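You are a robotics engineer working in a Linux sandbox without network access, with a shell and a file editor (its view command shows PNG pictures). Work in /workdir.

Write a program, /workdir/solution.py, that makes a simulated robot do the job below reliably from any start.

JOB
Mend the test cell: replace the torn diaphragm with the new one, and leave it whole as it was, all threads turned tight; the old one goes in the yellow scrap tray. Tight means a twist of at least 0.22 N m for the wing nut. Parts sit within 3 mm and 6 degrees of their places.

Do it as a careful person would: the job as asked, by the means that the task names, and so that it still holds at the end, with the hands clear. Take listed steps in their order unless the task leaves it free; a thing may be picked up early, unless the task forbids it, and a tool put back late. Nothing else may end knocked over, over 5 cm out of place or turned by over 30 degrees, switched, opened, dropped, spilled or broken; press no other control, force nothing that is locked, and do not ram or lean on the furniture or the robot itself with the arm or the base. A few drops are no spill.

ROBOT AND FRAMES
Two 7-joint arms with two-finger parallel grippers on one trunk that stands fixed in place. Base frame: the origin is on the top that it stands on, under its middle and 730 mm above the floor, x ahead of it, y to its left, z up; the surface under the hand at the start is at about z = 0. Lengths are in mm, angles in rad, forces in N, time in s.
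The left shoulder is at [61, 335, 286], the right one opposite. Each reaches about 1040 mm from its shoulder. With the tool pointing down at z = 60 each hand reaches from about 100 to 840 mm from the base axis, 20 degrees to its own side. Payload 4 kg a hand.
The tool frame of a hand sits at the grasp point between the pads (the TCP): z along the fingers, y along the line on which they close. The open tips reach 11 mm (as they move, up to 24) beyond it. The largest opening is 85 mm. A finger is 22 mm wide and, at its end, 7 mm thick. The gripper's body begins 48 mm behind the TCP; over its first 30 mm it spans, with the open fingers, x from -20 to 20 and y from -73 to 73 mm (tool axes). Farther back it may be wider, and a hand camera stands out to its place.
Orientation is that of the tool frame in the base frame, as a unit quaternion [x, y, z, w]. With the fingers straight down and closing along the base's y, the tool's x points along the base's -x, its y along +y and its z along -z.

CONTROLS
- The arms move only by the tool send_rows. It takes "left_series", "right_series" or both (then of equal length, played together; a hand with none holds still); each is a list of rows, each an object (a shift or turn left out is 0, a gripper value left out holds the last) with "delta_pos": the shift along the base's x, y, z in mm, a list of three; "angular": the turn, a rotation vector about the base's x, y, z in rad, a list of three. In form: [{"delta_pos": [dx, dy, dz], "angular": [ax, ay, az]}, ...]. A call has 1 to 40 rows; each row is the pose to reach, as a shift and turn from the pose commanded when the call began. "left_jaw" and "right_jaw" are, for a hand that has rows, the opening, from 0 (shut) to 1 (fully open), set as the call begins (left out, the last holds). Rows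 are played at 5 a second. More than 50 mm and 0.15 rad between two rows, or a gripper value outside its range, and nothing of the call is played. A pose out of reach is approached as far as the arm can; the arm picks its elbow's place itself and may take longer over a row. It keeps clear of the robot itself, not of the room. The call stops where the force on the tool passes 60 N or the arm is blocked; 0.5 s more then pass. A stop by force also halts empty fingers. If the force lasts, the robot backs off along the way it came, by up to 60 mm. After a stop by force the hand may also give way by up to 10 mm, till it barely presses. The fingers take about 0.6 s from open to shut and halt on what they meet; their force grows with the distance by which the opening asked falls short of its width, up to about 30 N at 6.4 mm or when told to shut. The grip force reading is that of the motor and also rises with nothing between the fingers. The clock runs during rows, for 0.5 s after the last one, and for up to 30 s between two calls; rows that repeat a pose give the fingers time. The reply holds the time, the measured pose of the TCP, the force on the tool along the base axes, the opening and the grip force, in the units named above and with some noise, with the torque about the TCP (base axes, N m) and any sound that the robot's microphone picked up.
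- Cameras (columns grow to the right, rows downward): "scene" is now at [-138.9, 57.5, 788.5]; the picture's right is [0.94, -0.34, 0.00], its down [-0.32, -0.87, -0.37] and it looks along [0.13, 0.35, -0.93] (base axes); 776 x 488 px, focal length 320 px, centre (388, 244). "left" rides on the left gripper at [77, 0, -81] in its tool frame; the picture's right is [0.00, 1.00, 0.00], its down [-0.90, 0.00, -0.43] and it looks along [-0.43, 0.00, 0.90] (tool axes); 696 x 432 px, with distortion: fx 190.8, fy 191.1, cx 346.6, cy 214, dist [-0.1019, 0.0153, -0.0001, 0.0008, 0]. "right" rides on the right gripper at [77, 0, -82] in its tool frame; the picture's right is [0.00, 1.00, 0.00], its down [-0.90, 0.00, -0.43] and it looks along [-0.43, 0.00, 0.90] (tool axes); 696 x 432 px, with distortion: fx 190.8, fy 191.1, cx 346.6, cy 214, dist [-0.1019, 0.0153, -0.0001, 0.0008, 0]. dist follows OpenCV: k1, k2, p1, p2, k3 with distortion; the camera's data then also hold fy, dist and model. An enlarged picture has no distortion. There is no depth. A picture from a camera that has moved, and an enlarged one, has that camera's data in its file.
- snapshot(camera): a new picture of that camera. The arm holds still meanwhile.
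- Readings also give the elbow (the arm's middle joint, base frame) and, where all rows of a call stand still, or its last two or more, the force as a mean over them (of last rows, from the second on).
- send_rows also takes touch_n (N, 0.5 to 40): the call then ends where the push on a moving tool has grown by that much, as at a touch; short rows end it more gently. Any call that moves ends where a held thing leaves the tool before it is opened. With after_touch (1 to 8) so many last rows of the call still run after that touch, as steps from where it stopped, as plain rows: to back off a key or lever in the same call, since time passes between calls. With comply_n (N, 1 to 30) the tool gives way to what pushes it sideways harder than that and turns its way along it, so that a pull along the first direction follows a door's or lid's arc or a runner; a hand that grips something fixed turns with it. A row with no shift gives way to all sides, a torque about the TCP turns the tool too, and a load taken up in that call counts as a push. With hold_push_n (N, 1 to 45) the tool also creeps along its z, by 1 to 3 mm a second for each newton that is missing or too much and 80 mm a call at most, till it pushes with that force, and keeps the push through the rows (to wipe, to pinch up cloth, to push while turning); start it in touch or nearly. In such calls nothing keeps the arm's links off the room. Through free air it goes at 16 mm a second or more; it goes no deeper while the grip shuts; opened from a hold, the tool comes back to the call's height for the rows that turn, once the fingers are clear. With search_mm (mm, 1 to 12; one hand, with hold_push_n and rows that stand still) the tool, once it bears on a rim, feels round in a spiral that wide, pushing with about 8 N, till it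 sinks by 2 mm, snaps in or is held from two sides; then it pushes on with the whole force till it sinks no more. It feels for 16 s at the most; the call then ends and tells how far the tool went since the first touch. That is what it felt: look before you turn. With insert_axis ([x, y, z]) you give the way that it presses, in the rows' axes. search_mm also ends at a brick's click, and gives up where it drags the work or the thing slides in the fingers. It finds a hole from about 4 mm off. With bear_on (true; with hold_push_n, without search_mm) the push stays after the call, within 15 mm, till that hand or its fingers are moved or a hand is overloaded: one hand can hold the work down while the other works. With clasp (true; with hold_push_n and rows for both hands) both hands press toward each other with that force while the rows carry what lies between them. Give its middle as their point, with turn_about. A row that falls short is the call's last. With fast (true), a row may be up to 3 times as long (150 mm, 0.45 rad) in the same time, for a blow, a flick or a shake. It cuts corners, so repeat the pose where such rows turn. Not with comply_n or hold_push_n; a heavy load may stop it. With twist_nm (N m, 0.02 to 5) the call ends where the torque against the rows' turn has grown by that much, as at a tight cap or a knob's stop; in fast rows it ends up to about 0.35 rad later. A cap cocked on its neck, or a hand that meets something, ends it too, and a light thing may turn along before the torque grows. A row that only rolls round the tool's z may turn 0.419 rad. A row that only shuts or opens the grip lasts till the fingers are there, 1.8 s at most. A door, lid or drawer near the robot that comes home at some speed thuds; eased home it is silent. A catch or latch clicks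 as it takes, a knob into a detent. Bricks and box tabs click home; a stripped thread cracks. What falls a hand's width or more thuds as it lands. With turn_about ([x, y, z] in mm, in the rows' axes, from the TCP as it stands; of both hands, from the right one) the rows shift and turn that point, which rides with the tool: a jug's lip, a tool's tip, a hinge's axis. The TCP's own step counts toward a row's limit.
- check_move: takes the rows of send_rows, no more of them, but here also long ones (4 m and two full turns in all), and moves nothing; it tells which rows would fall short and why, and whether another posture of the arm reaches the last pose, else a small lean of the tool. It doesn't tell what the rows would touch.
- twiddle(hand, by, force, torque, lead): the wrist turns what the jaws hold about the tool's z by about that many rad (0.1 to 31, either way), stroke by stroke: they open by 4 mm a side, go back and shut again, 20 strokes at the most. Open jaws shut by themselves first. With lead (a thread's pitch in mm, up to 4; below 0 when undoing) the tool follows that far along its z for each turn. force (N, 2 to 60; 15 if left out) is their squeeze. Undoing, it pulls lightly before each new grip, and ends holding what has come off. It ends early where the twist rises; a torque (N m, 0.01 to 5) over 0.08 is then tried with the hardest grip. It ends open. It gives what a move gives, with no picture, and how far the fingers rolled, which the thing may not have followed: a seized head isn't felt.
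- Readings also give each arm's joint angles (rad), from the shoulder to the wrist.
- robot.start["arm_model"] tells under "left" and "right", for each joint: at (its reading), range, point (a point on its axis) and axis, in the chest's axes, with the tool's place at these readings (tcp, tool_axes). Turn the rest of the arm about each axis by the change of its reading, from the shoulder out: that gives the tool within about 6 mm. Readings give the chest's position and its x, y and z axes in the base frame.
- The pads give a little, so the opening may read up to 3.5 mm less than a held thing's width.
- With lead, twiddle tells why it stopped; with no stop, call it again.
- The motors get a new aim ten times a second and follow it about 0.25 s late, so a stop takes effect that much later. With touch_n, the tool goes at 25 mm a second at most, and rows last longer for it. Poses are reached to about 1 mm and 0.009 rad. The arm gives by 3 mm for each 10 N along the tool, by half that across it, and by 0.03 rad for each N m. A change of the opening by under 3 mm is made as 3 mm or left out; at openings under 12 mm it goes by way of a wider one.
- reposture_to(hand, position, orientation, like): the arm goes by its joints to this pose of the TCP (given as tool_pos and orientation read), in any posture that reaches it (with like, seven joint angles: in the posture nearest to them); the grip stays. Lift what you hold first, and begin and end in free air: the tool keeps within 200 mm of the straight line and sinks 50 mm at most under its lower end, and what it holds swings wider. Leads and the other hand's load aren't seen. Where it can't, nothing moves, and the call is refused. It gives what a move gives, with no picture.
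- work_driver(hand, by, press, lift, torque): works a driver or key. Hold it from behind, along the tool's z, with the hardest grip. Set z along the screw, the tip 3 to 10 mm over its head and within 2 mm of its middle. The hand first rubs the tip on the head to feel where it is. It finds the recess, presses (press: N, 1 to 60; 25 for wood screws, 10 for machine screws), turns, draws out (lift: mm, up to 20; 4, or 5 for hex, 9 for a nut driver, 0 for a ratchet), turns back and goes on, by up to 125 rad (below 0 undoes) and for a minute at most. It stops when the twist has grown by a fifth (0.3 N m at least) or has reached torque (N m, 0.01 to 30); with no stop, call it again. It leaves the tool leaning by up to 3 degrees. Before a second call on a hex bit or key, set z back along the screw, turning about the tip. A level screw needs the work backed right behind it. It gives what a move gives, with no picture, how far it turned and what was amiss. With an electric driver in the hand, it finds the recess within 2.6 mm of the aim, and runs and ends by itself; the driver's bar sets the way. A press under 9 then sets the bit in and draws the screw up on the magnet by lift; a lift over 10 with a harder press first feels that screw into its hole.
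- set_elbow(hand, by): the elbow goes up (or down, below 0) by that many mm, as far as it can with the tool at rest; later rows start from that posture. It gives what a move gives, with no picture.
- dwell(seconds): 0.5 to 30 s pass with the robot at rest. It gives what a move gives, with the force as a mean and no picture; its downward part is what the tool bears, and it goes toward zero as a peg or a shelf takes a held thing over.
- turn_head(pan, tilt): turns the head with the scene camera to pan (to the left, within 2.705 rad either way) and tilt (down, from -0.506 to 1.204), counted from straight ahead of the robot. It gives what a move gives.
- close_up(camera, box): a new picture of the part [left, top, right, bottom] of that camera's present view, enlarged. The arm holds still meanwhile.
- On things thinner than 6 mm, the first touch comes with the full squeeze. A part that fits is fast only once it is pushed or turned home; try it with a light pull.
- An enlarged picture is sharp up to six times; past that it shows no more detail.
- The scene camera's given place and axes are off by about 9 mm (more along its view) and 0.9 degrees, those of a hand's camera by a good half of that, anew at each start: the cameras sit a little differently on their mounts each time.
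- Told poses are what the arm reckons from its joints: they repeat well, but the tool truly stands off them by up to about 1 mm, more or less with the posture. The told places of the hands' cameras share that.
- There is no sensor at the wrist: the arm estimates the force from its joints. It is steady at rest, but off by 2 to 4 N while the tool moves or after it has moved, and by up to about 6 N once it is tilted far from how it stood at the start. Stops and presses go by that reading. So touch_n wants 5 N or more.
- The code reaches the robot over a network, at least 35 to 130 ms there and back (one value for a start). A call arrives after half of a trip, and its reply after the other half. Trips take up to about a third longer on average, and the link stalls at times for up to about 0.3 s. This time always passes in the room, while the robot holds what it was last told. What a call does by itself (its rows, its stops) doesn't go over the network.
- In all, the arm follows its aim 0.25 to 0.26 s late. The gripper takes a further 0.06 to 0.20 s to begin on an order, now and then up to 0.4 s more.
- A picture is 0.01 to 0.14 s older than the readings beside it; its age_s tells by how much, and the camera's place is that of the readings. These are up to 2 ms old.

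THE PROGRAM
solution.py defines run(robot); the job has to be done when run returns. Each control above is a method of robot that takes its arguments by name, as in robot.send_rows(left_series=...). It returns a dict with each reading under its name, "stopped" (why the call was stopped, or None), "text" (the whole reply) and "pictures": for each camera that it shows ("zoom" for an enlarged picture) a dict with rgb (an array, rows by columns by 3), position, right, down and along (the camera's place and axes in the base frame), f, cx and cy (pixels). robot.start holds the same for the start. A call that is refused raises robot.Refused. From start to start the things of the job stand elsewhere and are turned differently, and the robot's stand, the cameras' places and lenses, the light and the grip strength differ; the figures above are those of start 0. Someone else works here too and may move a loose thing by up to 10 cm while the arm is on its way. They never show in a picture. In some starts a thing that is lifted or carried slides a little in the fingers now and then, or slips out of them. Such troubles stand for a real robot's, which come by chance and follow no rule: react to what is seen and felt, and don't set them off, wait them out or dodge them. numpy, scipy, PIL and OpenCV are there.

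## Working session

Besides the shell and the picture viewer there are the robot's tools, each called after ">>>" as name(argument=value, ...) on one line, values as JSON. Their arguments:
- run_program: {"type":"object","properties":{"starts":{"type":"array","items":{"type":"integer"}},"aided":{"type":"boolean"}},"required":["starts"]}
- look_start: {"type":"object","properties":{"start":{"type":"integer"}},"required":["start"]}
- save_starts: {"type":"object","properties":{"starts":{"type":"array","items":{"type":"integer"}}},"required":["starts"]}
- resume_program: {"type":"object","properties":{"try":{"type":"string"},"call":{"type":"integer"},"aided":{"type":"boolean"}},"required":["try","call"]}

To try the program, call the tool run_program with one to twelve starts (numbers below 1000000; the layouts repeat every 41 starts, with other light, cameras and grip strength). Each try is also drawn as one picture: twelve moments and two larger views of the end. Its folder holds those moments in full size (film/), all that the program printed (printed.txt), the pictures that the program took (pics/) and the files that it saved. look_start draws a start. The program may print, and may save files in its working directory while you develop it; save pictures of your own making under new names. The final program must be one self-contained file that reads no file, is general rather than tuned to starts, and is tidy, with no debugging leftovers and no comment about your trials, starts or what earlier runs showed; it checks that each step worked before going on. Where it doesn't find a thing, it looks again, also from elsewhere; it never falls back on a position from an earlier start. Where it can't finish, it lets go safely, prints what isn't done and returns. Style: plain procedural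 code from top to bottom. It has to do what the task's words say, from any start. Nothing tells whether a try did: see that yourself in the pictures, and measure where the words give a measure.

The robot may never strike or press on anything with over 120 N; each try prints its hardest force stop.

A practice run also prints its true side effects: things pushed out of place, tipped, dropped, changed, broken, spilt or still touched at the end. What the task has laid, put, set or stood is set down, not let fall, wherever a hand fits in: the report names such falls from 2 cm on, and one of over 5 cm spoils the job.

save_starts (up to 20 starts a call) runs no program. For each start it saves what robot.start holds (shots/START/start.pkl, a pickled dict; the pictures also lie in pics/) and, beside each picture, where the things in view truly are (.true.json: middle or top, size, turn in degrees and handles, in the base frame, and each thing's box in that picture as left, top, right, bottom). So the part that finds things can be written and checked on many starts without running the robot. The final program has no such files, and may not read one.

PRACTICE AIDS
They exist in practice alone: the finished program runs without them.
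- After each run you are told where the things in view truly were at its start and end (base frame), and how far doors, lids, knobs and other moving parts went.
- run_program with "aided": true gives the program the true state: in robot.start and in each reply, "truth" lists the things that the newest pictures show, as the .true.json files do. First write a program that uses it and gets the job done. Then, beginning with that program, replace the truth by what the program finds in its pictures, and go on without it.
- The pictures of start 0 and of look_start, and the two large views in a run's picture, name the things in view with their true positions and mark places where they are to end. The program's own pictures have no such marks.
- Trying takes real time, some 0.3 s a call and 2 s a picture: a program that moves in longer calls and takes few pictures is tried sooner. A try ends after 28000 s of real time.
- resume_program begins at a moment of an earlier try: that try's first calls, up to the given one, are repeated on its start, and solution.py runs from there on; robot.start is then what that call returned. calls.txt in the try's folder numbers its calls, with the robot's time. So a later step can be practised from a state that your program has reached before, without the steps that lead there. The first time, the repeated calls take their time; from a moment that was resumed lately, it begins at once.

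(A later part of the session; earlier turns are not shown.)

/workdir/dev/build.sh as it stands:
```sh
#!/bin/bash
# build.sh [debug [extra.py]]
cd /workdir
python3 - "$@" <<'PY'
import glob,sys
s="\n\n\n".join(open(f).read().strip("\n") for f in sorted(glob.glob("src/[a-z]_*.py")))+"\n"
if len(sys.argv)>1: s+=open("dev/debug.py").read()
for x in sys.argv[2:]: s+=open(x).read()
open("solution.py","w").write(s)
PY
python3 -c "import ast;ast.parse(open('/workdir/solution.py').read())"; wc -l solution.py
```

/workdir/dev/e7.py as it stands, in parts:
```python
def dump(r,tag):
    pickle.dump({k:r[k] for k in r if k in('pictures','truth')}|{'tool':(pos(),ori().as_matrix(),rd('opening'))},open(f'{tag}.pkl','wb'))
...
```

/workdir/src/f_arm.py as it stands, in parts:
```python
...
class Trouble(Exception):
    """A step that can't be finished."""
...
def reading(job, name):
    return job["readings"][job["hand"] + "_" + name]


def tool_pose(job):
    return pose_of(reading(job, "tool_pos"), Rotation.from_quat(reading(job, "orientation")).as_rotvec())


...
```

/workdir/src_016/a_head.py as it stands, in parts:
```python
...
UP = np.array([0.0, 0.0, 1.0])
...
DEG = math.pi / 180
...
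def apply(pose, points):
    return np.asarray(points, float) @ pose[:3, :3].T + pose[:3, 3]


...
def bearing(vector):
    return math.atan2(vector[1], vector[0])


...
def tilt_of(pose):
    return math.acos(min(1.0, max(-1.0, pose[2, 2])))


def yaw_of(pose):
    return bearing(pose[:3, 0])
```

>>> run_program(starts=[0,1,3,4,7,10,12,15,17,23,35,36], aided=true)

```text
start 0: the program crashed; ended at 21 s after 7 calls; force stops 0; side effects: none; picture: runs/017_start0/film.png
truly, at the start (base frame, mm): new diaphragm middle [5.0, 247.0, 10.0], turned 50.0 degrees; clamp ring middle [85.0, 156.0, 46.0], turned -135.0 degrees; cell cover middle [85.0, 156.0, 72.0], turned -135.0 degrees; wing nut middle [133.0, 204.0, 75.0], turned -135.0 degrees; wing nut middle [37.0, 107.0, 75.0], turned -135.0 degrees; yellow scrap tray top [251.0, 279.0, 4.0], turned -135.0 degrees; leaflet middle [270.0, -27.0, 133.0], turned -131.0 degrees; air hose middle [388.0, 516.0, 3.0]; hose plug middle [471.0, 567.0, 8.0], turned -32.0 degrees; hose plug middle [440.0, 598.0, 8.0], turned 103.0 degrees; air hose middle [318.0, 586.0, 3.0]; hose plug middle [400.0, 638.0, 8.0], turned -19.0 degrees; hose plug middle [369.0, 669.0, 8.0], turned 122.0 degrees; scrap tray middle [251.0, 279.0, 14.0], turned -135.0 degrees
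truly, at the end (base frame, mm): new diaphragm middle [5.0, 247.0, 10.0], turned 50.0 degrees; cell cover middle [85.0, 156.0, 72.0], turned -135.0 degrees; wing nut middle [133.0, 204.0, 75.0], turned -135.0 degrees; wing nut middle [37.0, 107.0, 75.0], turned -135.0 degrees; yellow scrap tray top [251.0, 279.0, 4.0], turned -135.0 degrees; leaflet middle [270.0, -27.0, 133.0], turned -131.0 degrees; hose plug middle [400.0, 638.0, 8.0], turned -19.0 degrees; scrap tray middle [251.0, 279.0, 14.0], turned -135.0 degrees; hose plug middle [440.0, 598.0, 8.0], turned 103.0 degrees; hose plug middle [369.0, 669.0, 8.0], turned 122.0 degrees; hose plug middle [471.0, 567.0, 8.0], turned -32.0 degrees; air hose middle [318.0, 586.0, 3.0]; air hose middle [388.0, 516.0, 3.0]
Traceback (most recent call last):
  File "solution.py", line 1553, in run
    try: _run(_Robot(robot))
         ~~~~^^^^^^^^^^^^^^^
  File "solution.py", line 1442, in run
    steps[0][1](job)
    ~~~~~~~~~~~^^^^^
  File "solution.py", line 1517, in g
    try: r = f(job, *a, **k)
             ~^^^^^^^^^^^^^^
  File "solution.py", line 874, in survey
    cell, views = measure_cell(job, find_cell(job))
                                    ~~~~~~~~~^^^^^
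  File "solution.py", line 789, in find_cell
    pose = cell_seen_from_above(job, guess) if score > 0.45 else None
           ~~~~~~~~~~~~~~~~~~~~^^^^^^^^^^^^
  File "solution.py", line 1517, in g
    try: r = f(job, *a, **k)
             ~^^^^^^^^^^^^^^
  File "solution.py", line 773, in cell_seen_from_above
    take_view(job)
    ~~~~~~~~~^^^^^
  File "solution.py", line 1544, in take_view
    _S["view"] = _take_view(*a); return _S["view"]
                 ~~~~~~~~~~^^^^
  File "solution.py", line 726, in take_view
    picture = order(job, "snapshot", camera=job["hand"])["pictures"][job["hand"]]
              ~~~~~^^^^^^^^^^^^^^^^^^^^^^^^^^^^^^^^^^^^^
  File "solution.py", line 581, in order
    reply = getattr(job["robot"], control)(**arguments)
  File "solution.py", line 1491, in f
    if old and np.linalg.norm(np.subtract(t["centre"], r[h + "_tool_pos"])) > 45 or t["tilt"] > 4:
                                                       ~^^^^^^^^^^^^^^^^^
KeyError: 'right_tool_pos'

start 1: the program crashed; ended at 23 s after 7 calls; force stops 0; side effects: none; picture: runs/017_start1/film.png
truly, at the start (base frame, mm): new diaphragm middle [81.0, 86.0, 10.0], turned -63.0 degrees; clamp ring middle [226.0, 226.0, 46.0], turned -135.0 degrees; cell cover middle [226.0, 226.0, 72.0], turned -135.0 degrees; wing nut middle [274.0, 274.0, 75.0], turned -135.0 degrees; wing nut middle [178.0, 178.0, 75.0], turned -135.0 degrees; yellow scrap tray top [392.0, 350.0, 4.0], turned -135.0 degrees; leaflet middle [418.0, 64.0, 133.0], turned -127.0 degrees; scrap tray middle [392.0, 350.0, 14.0], turned -135.0 degrees; air hose middle [459.0, 657.0, 3.0]; air hose middle [530.0, 587.0, 3.0]
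truly, at the end (base frame, mm): new diaphragm middle [81.0, 86.0, 10.0], turned -63.0 degrees; cell cover middle [226.0, 226.0, 72.0], turned -135.0 degrees; wing nut middle [274.0, 274.0, 75.0], turned -135.0 degrees; wing nut middle [178.0, 178.0, 75.0], turned -135.0 degrees; yellow scrap tray top [392.0, 350.0, 4.0], turned -135.0 degrees; leaflet middle [418.0, 64.0, 133.0], turned -127.0 degrees; scrap tray middle [392.0, 350.0, 14.0], turned -135.0 degrees
Traceback (most recent call last):
  File "solution.py", line 1553, in run
    try: _run(_Robot(robot))
         ~~~~^^^^^^^^^^^^^^^
  File "solution.py", line 1442, in run
    steps[0][1](job)
    ~~~~~~~~~~~^^^^^
  File "solution.py", line 1517, in g
    try: r = f(job, *a, **k)
             ~^^^^^^^^^^^^^^
  File "solution.py", line 874, in survey
    cell, views = measure_cell(job, find_cell(job))
                                    ~~~~~~~~~^^^^^
  File "solution.py", line 789, in find_cell
    pose = cell_seen_from_above(job, guess) if score > 0.45 else None
           ~~~~~~~~~~~~~~~~~~~~^^^^^^^^^^^^
  File "solution.py", line 1517, in g
    try: r = f(job, *a, **k)
             ~^^^^^^^^^^^^^^
  File "solution.py", line 773, in cell_seen_from_above
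    take_view(job)
    ~~~~~~~~~^^^^^
  File "solution.py", line 1544, in take_view
    _S["view"] = _take_view(*a); return _S["view"]
                 ~~~~~~~~~~^^^^
  File "solution.py", line 726, in take_view
    picture = order(job, "snapshot", camera=job["hand"])["pictures"][job["hand"]]
              ~~~~~^^^^^^^^^^^^^^^^^^^^^^^^^^^^^^^^^^^^^
  File "solution.py", line 581, in order
    reply = getattr(job["robot"], control)(**arguments)
  File "solution.py", line 1491, in f
    if old and np.linalg.norm(np.subtract(t["centre"], r[h + "_tool_pos"])) > 45 or t["tilt"] > 4:
                                                       ~^^^^^^^^^^^^^^^^^
KeyError: 'right_tool_pos'

start 3: the program crashed; ended at 24 s after 7 calls; force stops 0; side effects: none; picture: runs/017_start3/film.png
truly, at the start (base frame, mm): new diaphragm middle [284.0, 144.0, 10.0], turned 14.0 degrees; clamp ring middle [156.0, 156.0, 46.0], turned -135.0 degrees; cell cover middle [156.0, 156.0, 72.0], turned -135.0 degrees; wing nut middle [204.0, 204.0, 75.0], turned -135.0 degrees; wing nut middle [107.0, 107.0, 75.0], turned -135.0 degrees; yellow scrap tray top [322.0, 279.0, 4.0], turned -135.0 degrees; leaflet middle [417.0, 44.0, 133.0], turned -139.0 degrees; air hose middle [388.0, 586.0, 3.0]; air hose middle [459.0, 516.0, 3.0]; hose plug middle [471.0, 638.0, 8.0], turned -19.0 degrees; hose plug middle [511.0, 598.0, 8.0], turned 103.0 degrees; hose plug middle [440.0, 669.0, 8.0], turned 122.0 degrees; hose plug middle [542.0, 567.0, 8.0], turned -32.0 degrees; scrap tray middle [322.0, 279.0, 14.0], turned -135.0 degrees
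truly, at the end (base frame, mm): new diaphragm middle [284.0, 144.0, 10.0], turned 14.0 degrees; clamp ring middle [156.0, 156.0, 46.0], turned -135.0 degrees; cell cover middle [156.0, 156.0, 72.0], turned -135.0 degrees; wing nut middle [204.0, 204.0, 75.0], turned -135.0 degrees; wing nut middle [107.0, 107.0, 75.0], turned -135.0 degrees; yellow scrap tray top [322.0, 279.0, 4.0], turned -135.0 degrees; leaflet middle [417.0, 44.0, 133.0], turned -139.0 degrees; scrap tray middle [322.0, 279.0, 14.0], turned -135.0 degrees; hose plug middle [440.0, 669.0, 8.0], turned 122.0 degrees; air hose middle [388.0, 586.0, 3.0]
Traceback (most recent call last):
  File "solution.py", line 1553, in run
    try: _run(_Robot(robot))
         ~~~~^^^^^^^^^^^^^^^
  File "solution.py", line 1442, in run
    steps[0][1](job)
    ~~~~~~~~~~~^^^^^
  File "solution.py", line 1517, in g
    try: r = f(job, *a, **k)
             ~^^^^^^^^^^^^^^
  File "solution.py", line 874, in survey
    cell, views = measure_cell(job, find_cell(job))
                                    ~~~~~~~~~^^^^^
  File "solution.py", line 789, in find_cell
    pose = cell_seen_from_above(job, guess) if score > 0.45 else None
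           ~~~~~~~~~~~~~~~~~~~~^^^^^^^^^^^^
  File "solution.py", line 1517, in g
    try: r = f(job, *a, **k)
             ~^^^^^^^^^^^^^^
  File "solution.py", line 773, in cell_seen_from_above
    take_view(job)
    ~~~~~~~~~^^^^^
  File "solution.py", line 1544, in take_view
    _S["view"] = _take_view(*a); return _S["view"]
                 ~~~~~~~~~~^^^^
  File "solution.py", line 726, in take_view
    picture = order(job, "snapshot", camera=job["hand"])["pictures"][job["hand"]]
              ~~~~~^^^^^^^^^^^^^^^^^^^^^^^^^^^^^^^^^^^^^
  File "solution.py", line 581, in order
    reply = getattr(job["robot"], control)(**arguments)
  File "solution.py", line 1491, in f
    if old and np.linalg.norm(np.subtract(t["centre"], r[h + "_tool_pos"])) > 45 or t["tilt"] > 4:
                                                                                    ~^^^^^^^^
KeyError: 'tilt'

start 4: the program crashed; ended at 22 s after 7 calls; force stops 0; side effects: none; picture: runs/017_start4/film.png
truly, at the start (base frame, mm): new diaphragm middle [41.0, 211.0, 10.0], turned -75.0 degrees; clamp ring middle [156.0, 156.0, 46.0], turned -135.0 degrees; cell cover middle [156.0, 156.0, 72.0], turned -135.0 degrees; wing nut middle [204.0, 204.0, 75.0], turned -135.0 degrees; wing nut middle [107.0, 107.0, 75.0], turned -135.0 degrees; yellow scrap tray top [322.0, 279.0, 4.0], turned -135.0 degrees; leaflet middle [431.0, 50.0, 133.0], turned -143.0 degrees; air hose middle [459.0, 516.0, 3.0]; air hose middle [388.0, 586.0, 3.0]; hose plug middle [511.0, 598.0, 8.0], turned 103.0 degrees; hose plug middle [542.0, 567.0, 8.0], turned -32.0 degrees; hose plug middle [471.0, 638.0, 8.0], turned -19.0 degrees; hose plug middle [440.0, 669.0, 8.0], turned 122.0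 degrees; scrap tray middle [322.0, 279.0, 14.0], turned -135.0 degrees
truly, at the end (base frame, mm): new diaphragm middle [41.0, 211.0, 10.0], turned -75.0 degrees; cell cover middle [156.0, 156.0, 72.0], turned -135.0 degrees; wing nut middle [204.0, 204.0, 75.0], turned -135.0 degrees; wing nut middle [107.0, 107.0, 75.0], turned -135.0 degrees; yellow scrap tray top [322.0, 279.0, 4.0], turned -135.0 degrees; leaflet middle [431.0, 50.0, 133.0], turned -143.0 degrees; scrap tray middle [322.0, 279.0, 14.0], turned -135.0 degrees; hose plug middle [440.0, 669.0, 8.0], turned 122.0 degrees; air hose middle [388.0, 586.0, 3.0]
Traceback (most recent call last):
  File "solution.py", line 1553, in run
    try: _run(_Robot(robot))
         ~~~~^^^^^^^^^^^^^^^
  File "solution.py", line 1442, in run
    steps[0][1](job)
    ~~~~~~~~~~~^^^^^
  File "solution.py", line 1517, in g
    try: r = f(job, *a, **k)
             ~^^^^^^^^^^^^^^
  File "solution.py", line 874, in survey
    cell, views = measure_cell(job, find_cell(job))
                                    ~~~~~~~~~^^^^^
  File "solution.py", line 789, in find_cell
    pose = cell_seen_from_above(job, guess) if score > 0.45 else None
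           ~~~~~~~~~~~~~~~~~~~~^^^^^^^^^^^^
  File "solution.py", line 1517, in g
    try: r = f(job, *a, **k)
             ~^^^^^^^^^^^^^^
  File "solution.py", line 773, in cell_seen_from_above
    take_view(job)
    ~~~~~~~~~^^^^^
  File "solution.py", line 1544, in take_view
    _S["view"] = _take_view(*a); return _S["view"]
                 ~~~~~~~~~~^^^^
  File "solution.py", line 726, in take_view
    picture = order(job, "snapshot", camera=job["hand"])["pictures"][job["hand"]]
              ~~~~~^^^^^^^^^^^^^^^^^^^^^^^^^^^^^^^^^^^^^
  File "solution.py", line 581, in order
    reply = getattr(job["robot"], control)(**arguments)
  File "solution.py", line 1491, in f
    if old and np.linalg.norm(np.subtract(t["centre"], r[h + "_tool_pos"])) > 45 or t["tilt"] > 4:
                                                       ~^^^^^^^^^^^^^^^^^
KeyError: 'right_tool_pos'

start 7: the program crashed; ended at 22 s after 7 calls; force stops 0; side effects: none; picture: runs/017_start7/film.png
truly, at the start (base frame, mm): new diaphragm middle [323.0, -608.0, 10.0], turned -28.0 degrees; clamp ring middle [339.0, -481.0, 46.0], turned -45.0 degrees; cell cover middle [339.0, -481.0, 72.0], turned -45.0 degrees; wing nut middle [291.0, -433.0, 75.0], turned -45.0 degrees; wing nut middle [388.0, -529.0, 75.0], turned -45.0 degrees; yellow scrap tray top [216.0, -315.0, 4.0], turned -45.0 degrees; leaflet middle [560.0, -266.0, 133.0], turned -51.0 degrees; scrap tray middle [216.0, -315.0, 14.0], turned -45.0 degrees
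truly, at the end (base frame, mm): new diaphragm middle [323.0, -608.0, 10.0], turned -28.0 degrees; clamp ring middle [339.0, -481.0, 46.0], turned -45.0 degrees; cell cover middle [339.0, -481.0, 72.0], turned -45.0 degrees; wing nut middle [291.0, -433.0, 75.0], turned -45.0 degrees; wing nut middle [388.0, -529.0, 75.0], turned -45.0 degrees; yellow scrap tray top [216.0, -315.0, 4.0], turned -45.0 degrees; leaflet middle [560.0, -266.0, 133.0], turned -51.0 degrees; scrap tray middle [216.0, -315.0, 14.0], turned -45.0 degrees
Traceback (most recent call last):
  File "solution.py", line 1553, in run
    try: _run(_Robot(robot))
         ~~~~^^^^^^^^^^^^^^^
  File "solution.py", line 1442, in run
    steps[0][1](job)
    ~~~~~~~~~~~^^^^^
  File "solution.py", line 1517, in g
    try: r = f(job, *a, **k)
             ~^^^^^^^^^^^^^^
  File "solution.py", line 874, in survey
    cell, views = measure_cell(job, find_cell(job))
                                    ~~~~~~~~~^^^^^
  File "solution.py", line 789, in find_cell
    pose = cell_seen_from_above(job, guess) if score > 0.45 else None
           ~~~~~~~~~~~~~~~~~~~~^^^^^^^^^^^^
  File "solution.py", line 1517, in g
    try: r = f(job, *a, **k)
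             ~^^^^^^^^^^^^^^
  File "solution.py", line 773, in cell_seen_from_above
    take_view(job)
    ~~~~~~~~~^^^^^
  File "solution.py", line 1544, in take_view
    _S["view"] = _take_view(*a); return _S["view"]
                 ~~~~~~~~~~^^^^
  File "solution.py", line 726, in take_view
    picture = order(job, "snapshot", camera=job["hand"])["pictures"][job["hand"]]
              ~~~~~^^^^^^^^^^^^^^^^^^^^^^^^^^^^^^^^^^^^^
  File "solution.py", line 581, in order
    reply = getattr(job["robot"], control)(**arguments)
  File "solution.py", line 1491, in f
    if old and np.linalg.norm(np.subtract(t["centre"], r[h + "_tool_pos"])) > 45 or t["tilt"] > 4:
                                                       ~^^^^^^^^^^^^^^^^^
KeyError: 'right_tool_pos'

start 10: the program crashed; ended at 19 s after 7 calls; force stops 0; side effects: none; picture: runs/017_start10/film.png
truly, at the start (base frame, mm): new diaphragm middle [260.0, 175.0, 10.0], turned 179.0 degrees; clamp ring middle [156.0, 226.0, 46.0], turned -135.0 degrees; cell cover middle [156.0, 226.0, 72.0], turned -135.0 degrees; wing nut middle [204.0, 274.0, 75.0], turned -135.0 degrees; wing nut middle [107.0, 178.0, 75.0], turned -135.0 degrees; yellow scrap tray top [322.0, 350.0, 4.0], turned -135.0 degrees; leaflet middle [346.0, 4.0, 133.0], turned -140.0 degrees; air hose middle [459.0, 587.0, 3.0]; scrap tray middle [322.0, 350.0, 14.0], turned -135.0 degrees; air hose middle [388.0, 657.0, 3.0]; hose plug middle [542.0, 638.0, 8.0], turned -32.0 degrees; hose plug middle [511.0, 669.0, 8.0], turned 103.0 degrees; hose plug middle [471.0, 708.0, 8.0], turned -19.0 degrees; hose plug middle [440.0, 740.0, 8.0], turned 122.0 degrees
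truly, at the end (base frame, mm): new diaphragm middle [260.0, 175.0, 10.0], turned 179.0 degrees; cell cover middle [156.0, 226.0, 72.0], turned -135.0 degrees; wing nut middle [204.0, 274.0, 75.0], turned -135.0 degrees; wing nut middle [107.0, 178.0, 75.0], turned -135.0 degrees; yellow scrap tray top [322.0, 350.0, 4.0], turned -135.0 degrees; leaflet middle [346.0, 4.0, 133.0], turned -140.0 degrees; scrap tray middle [322.0, 350.0, 14.0], turned -135.0 degrees
Traceback (most recent call last):
  File "solution.py", line 1553, in run
    try: _run(_Robot(robot))
         ~~~~^^^^^^^^^^^^^^^
  File "solution.py", line 1442, in run
    steps[0][1](job)
    ~~~~~~~~~~~^^^^^
  File "solution.py", line 1517, in g
    try: r = f(job, *a, **k)
             ~^^^^^^^^^^^^^^
  File "solution.py", line 874, in survey
    cell, views = measure_cell(job, find_cell(job))
                                    ~~~~~~~~~^^^^^
  File "solution.py", line 789, in find_cell
    pose = cell_seen_from_above(job, guess) if score > 0.45 else None
           ~~~~~~~~~~~~~~~~~~~~^^^^^^^^^^^^
  File "solution.py", line 1517, in g
    try: r = f(job, *a, **k)
             ~^^^^^^^^^^^^^^
  File "solution.py", line 773, in cell_seen_from_above
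    take_view(job)
    ~~~~~~~~~^^^^^
  File "solution.py", line 1544, in take_view
    _S["view"] = _take_view(*a); return _S["view"]
                 ~~~~~~~~~~^^^^
  File "solution.py", line 726, in take_view
    picture = order(job, "snapshot", camera=job["hand"])["pictures"][job["hand"]]
              ~~~~~^^^^^^^^^^^^^^^^^^^^^^^^^^^^^^^^^^^^^
  File "solution.py", line 581, in order
    reply = getattr(job["robot"], control)(**arguments)
  File "solution.py", line 1491, in f
    if old and np.linalg.norm(np.subtract(t["centre"], r[h + "_tool_pos"])) > 45 or t["tilt"] > 4:
                                                       ~^^^^^^^^^^^^^^^^^
KeyError: 'right_tool_pos'

start 12: the program crashed; ended at 23 s after 7 calls; force stops 0; side effects: none; picture: runs/017_start12/film.png
truly, at the start (base frame, mm): new diaphragm middle [267.0, 179.0, 10.0], turned -4.0 degrees; clamp ring middle [156.0, 226.0, 46.0], turned -135.0 degrees; cell cover middle [156.0, 226.0, 72.0], turned -135.0 degrees; wing nut middle [204.0, 274.0, 75.0], turned -135.0 degrees; wing nut middle [107.0, 178.0, 75.0], turned -135.0 degrees; yellow scrap tray top [322.0, 350.0, 4.0], turned -135.0 degrees; leaflet middle [391.0, 77.0, 133.0], turned -136.0 degrees; air hose middle [459.0, 587.0, 3.0]; scrap tray middle [322.0, 350.0, 14.0], turned -135.0 degrees; hose plug middle [542.0, 638.0, 8.0], turned -32.0 degrees; air hose middle [388.0, 657.0, 3.0]; hose plug middle [511.0, 669.0, 8.0], turned 103.0 degrees; hose plug middle [471.0, 708.0, 8.0], turned -19.0 degrees
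truly, at the end (base frame, mm): new diaphragm middle [267.0, 179.0, 10.0], turned -4.0 degrees; cell cover middle [156.0, 226.0, 72.0], turned -135.0 degrees; wing nut middle [204.0, 274.0, 75.0], turned -135.0 degrees; wing nut middle [107.0, 178.0, 75.0], turned -135.0 degrees; yellow scrap tray top [322.0, 350.0, 4.0], turned -135.0 degrees; leaflet middle [391.0, 77.0, 133.0], turned -136.0 degrees; scrap tray middle [322.0, 350.0, 14.0], turned -135.0 degrees
Traceback (most recent call last):
  File "solution.py", line 1553, in run
    try: _run(_Robot(robot))
         ~~~~^^^^^^^^^^^^^^^
  File "solution.py", line 1442, in run
    steps[0][1](job)
    ~~~~~~~~~~~^^^^^
  File "solution.py", line 1517, in g
    try: r = f(job, *a, **k)
             ~^^^^^^^^^^^^^^
  File "solution.py", line 874, in survey
    cell, views = measure_cell(job, find_cell(job))
                                    ~~~~~~~~~^^^^^
  File "solution.py", line 789, in find_cell
    pose = cell_seen_from_above(job, guess) if score > 0.45 else None
           ~~~~~~~~~~~~~~~~~~~~^^^^^^^^^^^^
  File "solution.py", line 1517, in g
    try: r = f(job, *a, **k)
             ~^^^^^^^^^^^^^^
  File "solution.py", line 773, in cell_seen_from_above
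    take_view(job)
    ~~~~~~~~~^^^^^
  File "solution.py", line 1544, in take_view
    _S["view"] = _take_view(*a); return _S["view"]
                 ~~~~~~~~~~^^^^
  File "solution.py", line 726, in take_view
    picture = order(job, "snapshot", camera=job["hand"])["pictures"][job["hand"]]
              ~~~~~^^^^^^^^^^^^^^^^^^^^^^^^^^^^^^^^^^^^^
  File "solution.py", line 581, in order
    reply = getattr(job["robot"], control)(**arguments)
  File "solution.py", line 1491, in f
    if old and np.linalg.norm(np.subtract(t["centre"], r[h + "_tool_pos"])) > 45 or t["tilt"] > 4:
                                                       ~^^^^^^^^^^^^^^^^^
KeyError: 'right_tool_pos'

start 15: the program crashed; ended at 25 s after 7 calls; force stops 0; side effects: none; picture: runs/017_start15/film.png
truly, at the start (base frame, mm): new diaphragm middle [68.0, 78.0, 10.0], turned -91.0 degrees; clamp ring middle [226.0, 226.0, 46.0], turned -135.0 degrees; cell cover middle [226.0, 226.0, 72.0], turned -135.0 degrees; wing nut middle [274.0, 274.0, 75.0], turned -135.0 degrees; wing nut middle [178.0, 178.0, 75.0], turned -135.0 degrees; yellow scrap tray top [392.0, 350.0, 4.0], turned -135.0 degrees; leaflet middle [510.0, 149.0, 133.0], turned -139.0 degrees; scrap tray middle [392.0, 350.0, 14.0], turned -135.0 degrees; air hose middle [530.0, 587.0, 3.0]; air hose middle [459.0, 657.0, 3.0]; hose plug middle [612.0, 638.0, 8.0], turned -32.0 degrees; hose plug middle [581.0, 669.0, 8.0], turned 103.0 degrees; hose plug middle [542.0, 708.0, 8.0], turned -19.0 degrees; hose plug middle [511.0, 740.0, 8.0], turned 122.0 degrees
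truly, at the end (base frame, mm): new diaphragm middle [68.0, 78.0, 10.0], turned -91.0 degrees; cell cover middle [226.0, 226.0, 72.0], turned -135.0 degrees; wing nut middle [274.0, 274.0, 75.0], turned -135.0 degrees; wing nut middle [178.0, 178.0, 75.0], turned -135.0 degrees; yellow scrap tray top [392.0, 350.0, 4.0], turned -135.0 degrees; leaflet middle [510.0, 149.0, 133.0], turned -139.0 degrees; scrap tray middle [392.0, 350.0, 14.0], turned -135.0 degrees
Traceback (most recent call last):
  File "solution.py", line 1553, in run
    try: _run(_Robot(robot))
         ~~~~^^^^^^^^^^^^^^^
  File "solution.py", line 1442, in run
    steps[0][1](job)
    ~~~~~~~~~~~^^^^^
  File "solution.py", line 1517, in g
    try: r = f(job, *a, **k)
             ~^^^^^^^^^^^^^^
  File "solution.py", line 874, in survey
    cell, views = measure_cell(job, find_cell(job))
                                    ~~~~~~~~~^^^^^
  File "solution.py", line 789, in find_cell
    pose = cell_seen_from_above(job, guess) if score > 0.45 else None
           ~~~~~~~~~~~~~~~~~~~~^^^^^^^^^^^^
  File "solution.py", line 1517, in g
    try: r = f(job, *a, **k)
             ~^^^^^^^^^^^^^^
  File "solution.py", line 773, in cell_seen_from_above
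    take_view(job)
    ~~~~~~~~~^^^^^
  File "solution.py", line 1544, in take_view
    _S["view"] = _take_view(*a); return _S["view"]
                 ~~~~~~~~~~^^^^
  File "solution.py", line 726, in take_view
    picture = order(job, "snapshot", camera=job["hand"])["pictures"][job["hand"]]
              ~~~~~^^^^^^^^^^^^^^^^^^^^^^^^^^^^^^^^^^^^^
  File "solution.py", line 581, in order
    reply = getattr(job["robot"], control)(**arguments)
  File "solution.py", line 1491, in f
    if old and np.linalg.norm(np.subtract(t["centre"], r[h + "_tool_pos"])) > 45 or t["tilt"] > 4:
                                                       ~^^^^^^^^^^^^^^^^^
KeyError: 'right_tool_pos'

start 17: the program crashed; ended at 23 s after 7 calls; force stops 0; side effects: none; picture: runs/017_start17/film.png
truly, at the start (base frame, mm): new diaphragm middle [287.0, 210.0, 10.0], turned 18.0 degrees; clamp ring middle [156.0, 226.0, 46.0], turned -135.0 degrees; cell cover middle [156.0, 226.0, 72.0], turned -135.0 degrees; wing nut middle [204.0, 274.0, 75.0], turned -135.0 degrees; wing nut middle [107.0, 178.0, 75.0], turned -135.0 degrees; yellow scrap tray top [322.0, 350.0, 4.0], turned -135.0 degrees; leaflet middle [336.0, 6.0, 133.0], turned -127.0 degrees; air hose middle [459.0, 587.0, 3.0]; hose plug middle [542.0, 638.0, 8.0], turned -32.0 degrees; hose plug middle [511.0, 669.0, 8.0], turned 103.0 degrees; air hose middle [388.0, 657.0, 3.0]; hose plug middle [471.0, 708.0, 8.0], turned -19.0 degrees; scrap tray middle [322.0, 350.0, 14.0], turned -135.0 degrees; hose plug middle [440.0, 740.0, 8.0], turned 122.0 degrees
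truly, at the end (base frame, mm): new diaphragm middle [287.0, 210.0, 10.0], turned 18.0 degrees; cell cover middle [156.0, 226.0, 72.0], turned -135.0 degrees; wing nut middle [204.0, 274.0, 75.0], turned -135.0 degrees; wing nut middle [107.0, 178.0, 75.0], turned -135.0 degrees; yellow scrap tray top [322.0, 350.0, 4.0], turned -135.0 degrees; leaflet middle [336.0, 6.0, 133.0], turned -127.0 degrees; scrap tray middle [322.0, 350.0, 14.0], turned -135.0 degrees; hose plug middle [440.0, 740.0, 8.0], turned 122.0 degrees; air hose middle [388.0, 657.0, 3.0]
Traceback (most recent call last):
  File "solution.py", line 1553, in run
    try: _run(_Robot(robot))
         ~~~~^^^^^^^^^^^^^^^
  File "solution.py", line 1442, in run
    steps[0][1](job)
    ~~~~~~~~~~~^^^^^
  File "solution.py", line 1517, in g
    try: r = f(job, *a, **k)
             ~^^^^^^^^^^^^^^
  File "solution.py", line 874, in survey
    cell, views = measure_cell(job, find_cell(job))
                                    ~~~~~~~~~^^^^^
  File "solution.py", line 789, in find_cell
    pose = cell_seen_from_above(job, guess) if score > 0.45 else None
           ~~~~~~~~~~~~~~~~~~~~^^^^^^^^^^^^
  File "solution.py", line 1517, in g
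    try: r = f(job, *a, **k)
             ~^^^^^^^^^^^^^^
  File "solution.py", line 773, in cell_seen_from_above
    take_view(job)
    ~~~~~~~~~^^^^^
  File "solution.py", line 1544, in take_view
    _S["view"] = _take_view(*a); return _S["view"]
                 ~~~~~~~~~~^^^^
  File "solution.py", line 726, in take_view
    picture = order(job, "snapshot", camera=job["hand"])["pictures"][job["hand"]]
              ~~~~~^^^^^^^^^^^^^^^^^^^^^^^^^^^^^^^^^^^^^
  File "solution.py", line 581, in order
    reply = getattr(job["robot"], control)(**arguments)
  File "solution.py", line 1491, in f
    if old and np.linalg.norm(np.subtract(t["centre"], r[h + "_tool_pos"])) > 45 or t["tilt"] > 4:
                                                                                    ~^^^^^^^^
KeyError: 'tilt'

start 23: the program crashed; ended at 23 s after 7 calls; force stops 0; side effects: none; picture: runs/017_start23/film.png
truly, at the start (base frame, mm): new diaphragm middle [89.0, 58.0, 10.0], turned 39.0 degrees; clamp ring middle [156.0, 226.0, 46.0], turned -135.0 degrees; cell cover middle [156.0, 226.0, 72.0], turned -135.0 degrees; wing nut middle [204.0, 274.0, 75.0], turned -135.0 degrees; wing nut middle [107.0, 178.0, 75.0], turned -135.0 degrees; yellow scrap tray top [322.0, 350.0, 4.0], turned -135.0 degrees; leaflet middle [392.0, 83.0, 133.0], turned -122.0 degrees; air hose middle [459.0, 587.0, 3.0]; air hose middle [388.0, 657.0, 3.0]; scrap tray middle [322.0, 350.0, 14.0], turned -135.0 degrees; hose plug middle [511.0, 669.0, 8.0], turned 103.0 degrees; hose plug middle [471.0, 708.0, 8.0], turned -19.0 degrees; hose plug middle [542.0, 638.0, 8.0], turned -32.0 degrees; hose plug middle [440.0, 740.0, 8.0], turned 122.0 degrees
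truly, at the end (base frame, mm): new diaphragm middle [89.0, 58.0, 10.0], turned 39.0 degrees; cell cover middle [156.0, 226.0, 72.0], turned -135.0 degrees; wing nut middle [204.0, 274.0, 75.0], turned -135.0 degrees; wing nut middle [107.0, 178.0, 75.0], turned -135.0 degrees; yellow scrap tray top [322.0, 350.0, 4.0], turned -135.0 degrees; leaflet middle [392.0, 83.0, 133.0], turned -122.0 degrees; scrap tray middle [322.0, 350.0, 14.0], turned -135.0 degrees
Traceback (most recent call last):
  File "solution.py", line 1553, in run
    try: _run(_Robot(robot))
         ~~~~^^^^^^^^^^^^^^^
  File "solution.py", line 1442, in run
    steps[0][1](job)
    ~~~~~~~~~~~^^^^^
  File "solution.py", line 1517, in g
    try: r = f(job, *a, **k)
             ~^^^^^^^^^^^^^^
  File "solution.py", line 874, in survey
    cell, views = measure_cell(job, find_cell(job))
                                    ~~~~~~~~~^^^^^
  File "solution.py", line 789, in find_cell
    pose = cell_seen_from_above(job, guess) if score > 0.45 else None
           ~~~~~~~~~~~~~~~~~~~~^^^^^^^^^^^^
  File "solution.py", line 1517, in g
    try: r = f(job, *a, **k)
             ~^^^^^^^^^^^^^^
  File "solution.py", line 773, in cell_seen_from_above
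    take_view(job)
    ~~~~~~~~~^^^^^
  File "solution.py", line 1544, in take_view
    _S["view"] = _take_view(*a); return _S["view"]
                 ~~~~~~~~~~^^^^
  File "solution.py", line 726, in take_view
    picture = order(job, "snapshot", camera=job["hand"])["pictures"][job["hand"]]
              ~~~~~^^^^^^^^^^^^^^^^^^^^^^^^^^^^^^^^^^^^^
  File "solution.py", line 581, in order
    reply = getattr(job["robot"], control)(**arguments)
  File "solution.py", line 1491, in f
    if old and np.linalg.norm(np.subtract(t["centre"], r[h + "_tool_pos"])) > 45 or t["tilt"] > 4:
                                                       ~^^^^^^^^^^^^^^^^^
KeyError: 'right_tool_pos'

start 35: the program crashed; ended at 22 s after 7 calls; force stops 0; side effects: none; picture: runs/017_start35/film.png
truly, at the start (base frame, mm): new diaphragm middle [52.0, 167.0, 10.0], turned -95.0 degrees; clamp ring middle [191.0, 262.0, 46.0], turned -135.0 degrees; cell cover middle [191.0, 262.0, 72.0], turned -135.0 degrees; wing nut middle [239.0, 310.0, 75.0], turned -135.0 degrees; wing nut middle [143.0, 214.0, 75.0], turned -135.0 degrees; yellow scrap tray top [357.0, 385.0, 4.0], turned -135.0 degrees; leaflet middle [414.0, 57.0, 133.0], turned -137.0 degrees; scrap tray middle [357.0, 385.0, 14.0], turned -135.0 degrees; air hose middle [494.0, 622.0, 3.0]; air hose middle [424.0, 692.0, 3.0]; hose plug middle [546.0, 704.0, 8.0], turned 103.0 degrees; hose plug middle [577.0, 673.0, 8.0], turned -32.0 degrees; hose plug middle [506.0, 744.0, 8.0], turned -19.0 degrees; hose plug middle [475.0, 775.0, 8.0], turned 122.0 degrees
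truly, at the end (base frame, mm): new diaphragm middle [52.0, 167.0, 10.0], turned -95.0 degrees; cell cover middle [191.0, 262.0, 72.0], turned -135.0 degrees; wing nut middle [239.0, 310.0, 75.0], turned -135.0 degrees; wing nut middle [143.0, 214.0, 75.0], turned -135.0 degrees; yellow scrap tray top [357.0, 385.0, 4.0], turned -135.0 degrees; scrap tray middle [357.0, 385.0, 14.0], turned -135.0 degrees; leaflet middle [414.0, 57.0, 133.0], turned -137.0 degrees
Traceback (most recent call last):
  File "solution.py", line 1553, in run
    try: _run(_Robot(robot))
         ~~~~^^^^^^^^^^^^^^^
  File "solution.py", line 1442, in run
    steps[0][1](job)
    ~~~~~~~~~~~^^^^^
  File "solution.py", line 1517, in g
    try: r = f(job, *a, **k)
             ~^^^^^^^^^^^^^^
  File "solution.py", line 874, in survey
    cell, views = measure_cell(job, find_cell(job))
                                    ~~~~~~~~~^^^^^
  File "solution.py", line 789, in find_cell
    pose = cell_seen_from_above(job, guess) if score > 0.45 else None
           ~~~~~~~~~~~~~~~~~~~~^^^^^^^^^^^^
  File "solution.py", line 1517, in g
    try: r = f(job, *a, **k)
             ~^^^^^^^^^^^^^^
  File "solution.py", line 773, in cell_seen_from_above
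    take_view(job)
    ~~~~~~~~~^^^^^
  File "solution.py", line 1544, in take_view
    _S["view"] = _take_view(*a); return _S["view"]
                 ~~~~~~~~~~^^^^
  File "solution.py", line 726, in take_view
    picture = order(job, "snapshot", camera=job["hand"])["pictures"][job["hand"]]
              ~~~~~^^^^^^^^^^^^^^^^^^^^^^^^^^^^^^^^^^^^^
  File "solution.py", line 581, in order
    reply = getattr(job["robot"], control)(**arguments)
  File "solution.py", line 1491, in f
    if old and np.linalg.norm(np.subtract(t["centre"], r[h + "_tool_pos"])) > 45 or t["tilt"] > 4:
                                                       ~^^^^^^^^^^^^^^^^^
KeyError: 'right_tool_pos'

start 36: the program crashed; ended at 22 s after 7 calls; force stops 0; side effects: none; picture: runs/017_start36/film.png
truly, at the start (base frame, mm): new diaphragm middle [277.0, 227.0, 10.0], turned -81.0 degrees; clamp ring middle [191.0, 262.0, 46.0], turned -135.0 degrees; cell cover middle [191.0, 262.0, 72.0], turned -135.0 degrees; wing nut middle [239.0, 310.0, 75.0], turned -135.0 degrees; wing nut middle [143.0, 214.0, 75.0], turned -135.0 degrees; yellow scrap tray top [357.0, 385.0, 4.0], turned -135.0 degrees; leaflet middle [401.0, 93.0, 133.0], turned -143.0 degrees; air hose middle [424.0, 692.0, 3.0]; air hose middle [494.0, 622.0, 3.0]; scrap tray middle [357.0, 385.0, 14.0], turned -135.0 degrees; hose plug middle [506.0, 744.0, 8.0], turned -19.0 degrees; hose plug middle [546.0, 704.0, 8.0], turned 103.0 degrees; hose plug middle [475.0, 775.0, 8.0], turned 122.0 degrees; hose plug middle [577.0, 673.0, 8.0], turned -32.0 degrees
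truly, at the end (base frame, mm): new diaphragm middle [277.0, 227.0, 10.0], turned -81.0 degrees; clamp ring middle [191.0, 262.0, 46.0], turned -135.0 degrees; cell cover middle [191.0, 262.0, 72.0], turned -135.0 degrees; wing nut middle [239.0, 310.0, 75.0], turned -135.0 degrees; wing nut middle [143.0, 214.0, 75.0], turned -135.0 degrees; yellow scrap tray top [357.0, 385.0, 4.0], turned -135.0 degrees; leaflet middle [401.0, 93.0, 133.0], turned -143.0 degrees; scrap tray middle [357.0, 385.0, 14.0], turned -135.0 degrees
Traceback (most recent call last):
  File "solution.py", line 1553, in run
    try: _run(_Robot(robot))
         ~~~~^^^^^^^^^^^^^^^
  File "solution.py", line 1442, in run
    steps[0][1](job)
    ~~~~~~~~~~~^^^^^
  File "solution.py", line 1517, in g
    try: r = f(job, *a, **k)
             ~^^^^^^^^^^^^^^
  File "solution.py", line 874, in survey
    cell, views = measure_cell(job, find_cell(job))
                                    ~~~~~~~~~^^^^^
  File "solution.py", line 789, in find_cell
    pose = cell_seen_from_above(job, guess) if score > 0.45 else None
           ~~~~~~~~~~~~~~~~~~~~^^^^^^^^^^^^
  File "solution.py", line 1517, in g
    try: r = f(job, *a, **k)
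             ~^^^^^^^^^^^^^^
  File "solution.py", line 773, in cell_seen_from_above
    take_view(job)
    ~~~~~~~~~^^^^^
  File "solution.py", line 1544, in take_view
    _S["view"] = _take_view(*a); return _S["view"]
                 ~~~~~~~~~~^^^^
  File "solution.py", line 726, in take_view
    picture = order(job, "snapshot", camera=job["hand"])["pictures"][job["hand"]]
              ~~~~~^^^^^^^^^^^^^^^^^^^^^^^^^^^^^^^^^^^^^
  File "solution.py", line 581, in order
    reply = getattr(job["robot"], control)(**arguments)
  File "solution.py", line 1491, in f
    if old and np.linalg.norm(np.subtract(t["centre"], r[h + "_tool_pos"])) > 45 or t["tilt"] > 4:
                                                       ~^^^^^^^^^^^^^^^^^
KeyError: 'right_tool_pos'
```

```bash
cd /workdir; cat > dev/debug.py <<'E'


# ======================= development wrapper =======================
import builtins, pickle, traceback, time as _time
np.set_printoptions(precision=2, suppress=True, linewidth=200)
_L = open("log.txt", "w"); _S = {"n": 0, "depth": 0, "job": None, "checks": 0, "view": None, "q": [], "limit": 10 ** 9}
def log(*a):
    builtins.print(" " * _S["depth"], *a, file=_L); _L.flush()
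def print(*a):
    builtins.print(*a); log("PRINT", *a)
def _safe(f):
    def g(*a):
        try: return f(*a)
        except Exception: log("DEBUGERR", traceback.format_exc()[-400:])
    return g
_TN = {"first wing nut": "wing nut", "second wing nut": "wing nut", "cover": "cell cover", "tray": "scrap tray"}
@_safe
def _logcall(name, k, r):
    job = _S["job"]; h = job["hand"] if job else "right"
    if name == "check_move":
        _S["checks"] += 1
        if "fall short" in r["text"] and job:
            rr = k[h + "_series"][-1]; tp = tool_pose(job)
            y = Rotation.from_rotvec(rr["angular"]).as_matrix() @ tp[:3, :3]
            log("  #%d CHK" % _S["n"], len(k[h + "_series"]), tp[:3, 3] + rr["delta_pos"], "az%.0f lean%.0f" % ((bearing(y[:, 1]) / DEG + 270) % 360 - 180, math.acos(-y[2, 2] * .99999) / DEG), r["text"].replace("\n", " ")[:260])
    elif name in ("send_rows", "set_elbow"):
        extra = [l for l in r["text"].split("\n") if not l.startswith(("left", "right", "chest", "head", "time"))]
        y = Rotation.from_quat(r[h + "_orientation"]).as_matrix()
        log("  #%d %s t%.0f" % (_S["n"], name[:4] + str(len(k.get(h + "_series", []))), r["time"]), np.array(r[h + "_tool_pos"]), "az%.1f" % ((bearing(y[:, 1]) / DEG + 270) % 360 - 180),
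            "F", r[h + "_wrist_force"], "Tz", r[h + "_ft_torque"][2], "o", r[h + "_opening"], "e%.0f j3 %.2f j7 %.2f" % (r[h + "_elbow"][2], r[h + "_joint angles"][2], r[h + "_joint angles"][6]),
            {a: b for a, b in k.items() if a in ("touch_n", "twist_nm")} or "", " ".join(extra)[:190])
    if "truth" in r and r.get("pictures") and job:
        _S["truth"] = r["truth"]
        seen = _S.setdefault("seen", {})
        for t in r["truth"]:
            if "centre" not in t or "tilt" not in t: continue
            old = seen.setdefault(t["name"], [])
            if not any(np.linalg.norm(np.subtract(t["centre"], o["centre"])) < 4 and abs(t["tilt"] - o["tilt"]) < 3 for o in old):
                if (old and np.linalg.norm(np.subtract(t["centre"], reading(job, "tool_pos"))) > 45) or t["tilt"] > 2:
                    log("  #%d TRUTH" % _S["n"], t["name"], t["centre"], "yaw", t["yaw"], "tilt", t["tilt"])
                old.append(t)
class _Robot:
    def __init__(s, r): s.r = r; s.start = r.start; s.Refused = r.Refused
    def __getattr__(s, name):
        def f(**k):
            _S["n"] += 1
            if _S["n"] > _S["limit"]: raise Trouble("call limit of the test")
            try: r = getattr(s.r, name)(**k)
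            except s.r.Refused as x:
                log("#%d REFUSED" % _S["n"], name, x); raise
            _logcall(name, k, r)
            return r
        return f
def _truth(job, name, pose):
    out = []
    for t in _S.get("truth") or []:
        if t["name"] == _TN.get(name, name):
            sol = job["things"][name]["solids"]
            c = apply(pose, max(s["corners"][:, 2].max() for s in sol) / 2 * UP)
            d = c - np.array(t["centre"])
            out.append((float(np.linalg.norm(d)), "err %s yaw %.1f true %s tilt %s/%.1f" % (d, yaw_of(pose) / DEG, t.get("yaw"), t.get("tilt"), tilt_of(pose) / DEG)))
    return min(out)[1] if out else ""
def _state(job):
    return {k: v for k, v in job.items() if k not in ("robot", "readings", "lens", "places", "ground", "bare")} | {"readings": {k: v for k, v in job["readings"].items() if k not in ("pictures", "arm_model")}}
_QUIET = ("locate", "measure_sag", "tray_has_moved", "plan_taking", "stroke_start", "comes_off", "note_grip")
@_safe
def _before(name, job, label):
    if name in ("carry", "unscrew", "start_thread", "reach_nut", "clear_away"):
        pickle.dump(_state(job) | {"truth": _S.get("truth")}, open("s%04d_%s.pkl" % (_S["n"], name), "wb"))
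    if name not in _QUIET: log(">", name, label, "#%d" % _S["n"])
@_safe
def _after(name, job, a, r, label, c0, t0):
    more = ""
    if name == "locate":
        pose = job["things"][a[0]]["pose"]
        more = "q %s at %s %s" % (_S["q"], pose[:3, 3], _truth(job, a[0], pose))
    if name == "measure_sag":
        more = "%s in hand %s %s" % (job["held"]["name"], job["held"]["pose"][:3, 3], _truth(job, job["held"]["name"], tool_pose(job) @ job["held"]["pose"]))
    if name == "note_grip": more = "in hand %s n%d" % (job["held"]["pose"][:3, 3], len(job["held"]["edges"][0]))
    if name == "tray_has_moved": more = str(job["things"]["tray"]["pose"][:3, 3])
    if name == "lower_onto" and job["held"]: more = "off goal %s" % (job["things"][job["held"]["name"]]["pose"][:3, 3] - a[0]["pose"][:3, 3])
    if name in ("locate", "measure_sag", "note_grip"):
        v = dict(_S["view"], slopes={}); v["rgb"] = cv2.imencode(".jpg", np.ascontiguousarray(v["rgb"]), [1, 95])[1]
        pickle.dump({"view": v, "state": _state(job), "truth": _S.get("truth"), "args": a}, open("v%04d_%s.pkl" % (_S["n"], name), "wb"))
    if name == "cell_seen_from_above": more = "q %s" % _S["q"]
    if name == "survey":
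        pickle.dump({k: job[k] for k in ("lens", "places", "ground", "bare")}, open("maps.pkl", "wb"))
        more = str({n: (job["things"][n]["pose"][:3, 3], round(yaw_of(job["things"][n]["pose"]) / DEG, 1)) for n in ("cell", "tray", "new diaphragm")}) + str(job["mount"][:3, 3])
    if name == "run_down": more = "z %.2f" % job["things"][a[0]]["pose"][2, 3]
    show = np.round(r, 2) if isinstance(r, (float, np.floating)) or (name == "plan_taking" and r) else (r["pose"][:3, 3] if isinstance(r, dict) else r if isinstance(r, (bool, np.bool_)) else r is not None)
    if name != "stroke_start" or _S["checks"] > c0:
        log("<", name, label, "#%d" % _S["n"], show, more, "checks %d cpu %.1f" % (_S["checks"] - c0, _time.process_time() - t0))
def _trace(name):
    f = globals()[name]
    def g(job, *a, **k):
        _S["job"] = job
        label = [x for x in a if isinstance(x, str)] + [x.__name__ for x in a if callable(x)]
        c0, t0 = _S["checks"], _time.process_time(); _S["q"] = []
        _before(name, job, label)
        _S["depth"] += 1
        try: r = f(job, *a, **k)
        finally: _S["depth"] -= 1
        _after(name, job, a, r, label, c0, t0)
        return r
    globals()[name] = g
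for _n in ("survey cell_seen_from_above measure_cell carry pick bring release lower_onto locate measure_sag note_grip tray_has_moved over_cell plan_taking unscrew stroke_start "
           "reach_nut comes_off start_thread run_down feels_tight clear_away").split(): _trace(_n)
_take_view = take_view
def take_view(*a):
    _S["view"] = _take_view(*a); return _S["view"]
_refine = refine
def refine(*a, **k):
    r = _refine(*a, **k); _S["q"].append(round(r[1], 2)); return r
_calibrate = calibrate
def calibrate(*a):
    r = _calibrate(*a); log("residual", r[2], len(a[0])); return r
_run = run
def run(robot):
    try: _run(_Robot(robot))
    except Exception:
        log(traceback.format_exc()); builtins.print("CRASH, see log")
E
echo '_S["limit"] = 110' > dev/lim.py; dev/build.sh debug dev/lim.py
```

```text
1572 solution.py
```

>>> run_program(starts=[0], aided=true)

```text
start 0: the program ran to its end; ended at 168 s after 98 calls; force stops 0; side effects: none; picture: runs/018_start0/film.png
truly, at the start (base frame, mm): new diaphragm middle [5.0, 247.0, 10.0], turned 50.0 degrees; clamp ring middle [85.0, 156.0, 46.0], turned -135.0 degrees; cell cover middle [85.0, 156.0, 72.0], turned -135.0 degrees; wing nut middle [133.0, 204.0, 75.0], turned -135.0 degrees; wing nut middle [37.0, 107.0, 75.0], turned -135.0 degrees; yellow scrap tray top [251.0, 279.0, 4.0], turned -135.0 degrees; leaflet middle [270.0, -27.0, 133.0], turned -131.0 degrees; air hose middle [388.0, 516.0, 3.0]; hose plug middle [471.0, 567.0, 8.0], turned -32.0 degrees; hose plug middle [440.0, 598.0, 8.0], turned 103.0 degrees; air hose middle [318.0, 586.0, 3.0]; hose plug middle [400.0, 638.0, 8.0], turned -19.0 degrees; hose plug middle [369.0, 669.0, 8.0], turned 122.0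 degrees; scrap tray middle [251.0, 279.0, 14.0], turned -135.0 degrees
truly, at the end (base frame, mm): new diaphragm middle [5.0, 247.0, 10.0], turned 50.0 degrees; cell cover middle [85.0, 156.0, 72.0], turned -135.0 degrees; wing nut middle [133.0, 204.0, 75.0], turned -135.0 degrees; wing nut middle [178.0, 137.0, 14.0], turned 45.0 degrees; yellow scrap tray top [251.0, 279.0, 4.0], turned -135.0 degrees; leaflet middle [270.0, -27.0, 133.0], turned -131.0 degrees; scrap tray middle [251.0, 279.0, 14.0], turned -135.0 degrees; hose plug middle [400.0, 638.0, 8.0], turned -19.0 degrees; hose plug middle [440.0, 598.0, 8.0], turned 103.0 degrees; hose plug middle [369.0, 669.0, 8.0], turned 122.0 degrees; hose plug middle [471.0, 567.0, 8.0], turned -32.0 degrees; air hose middle [318.0, 586.0, 3.0]; air hose middle [388.0, 516.0, 3.0]
Stopped: the hand can't turn the second wing nut. Not done: open the cell; put the torn diaphragm in the tray; fit the new diaphragm; put the cell together; tighten the wing nuts.
```

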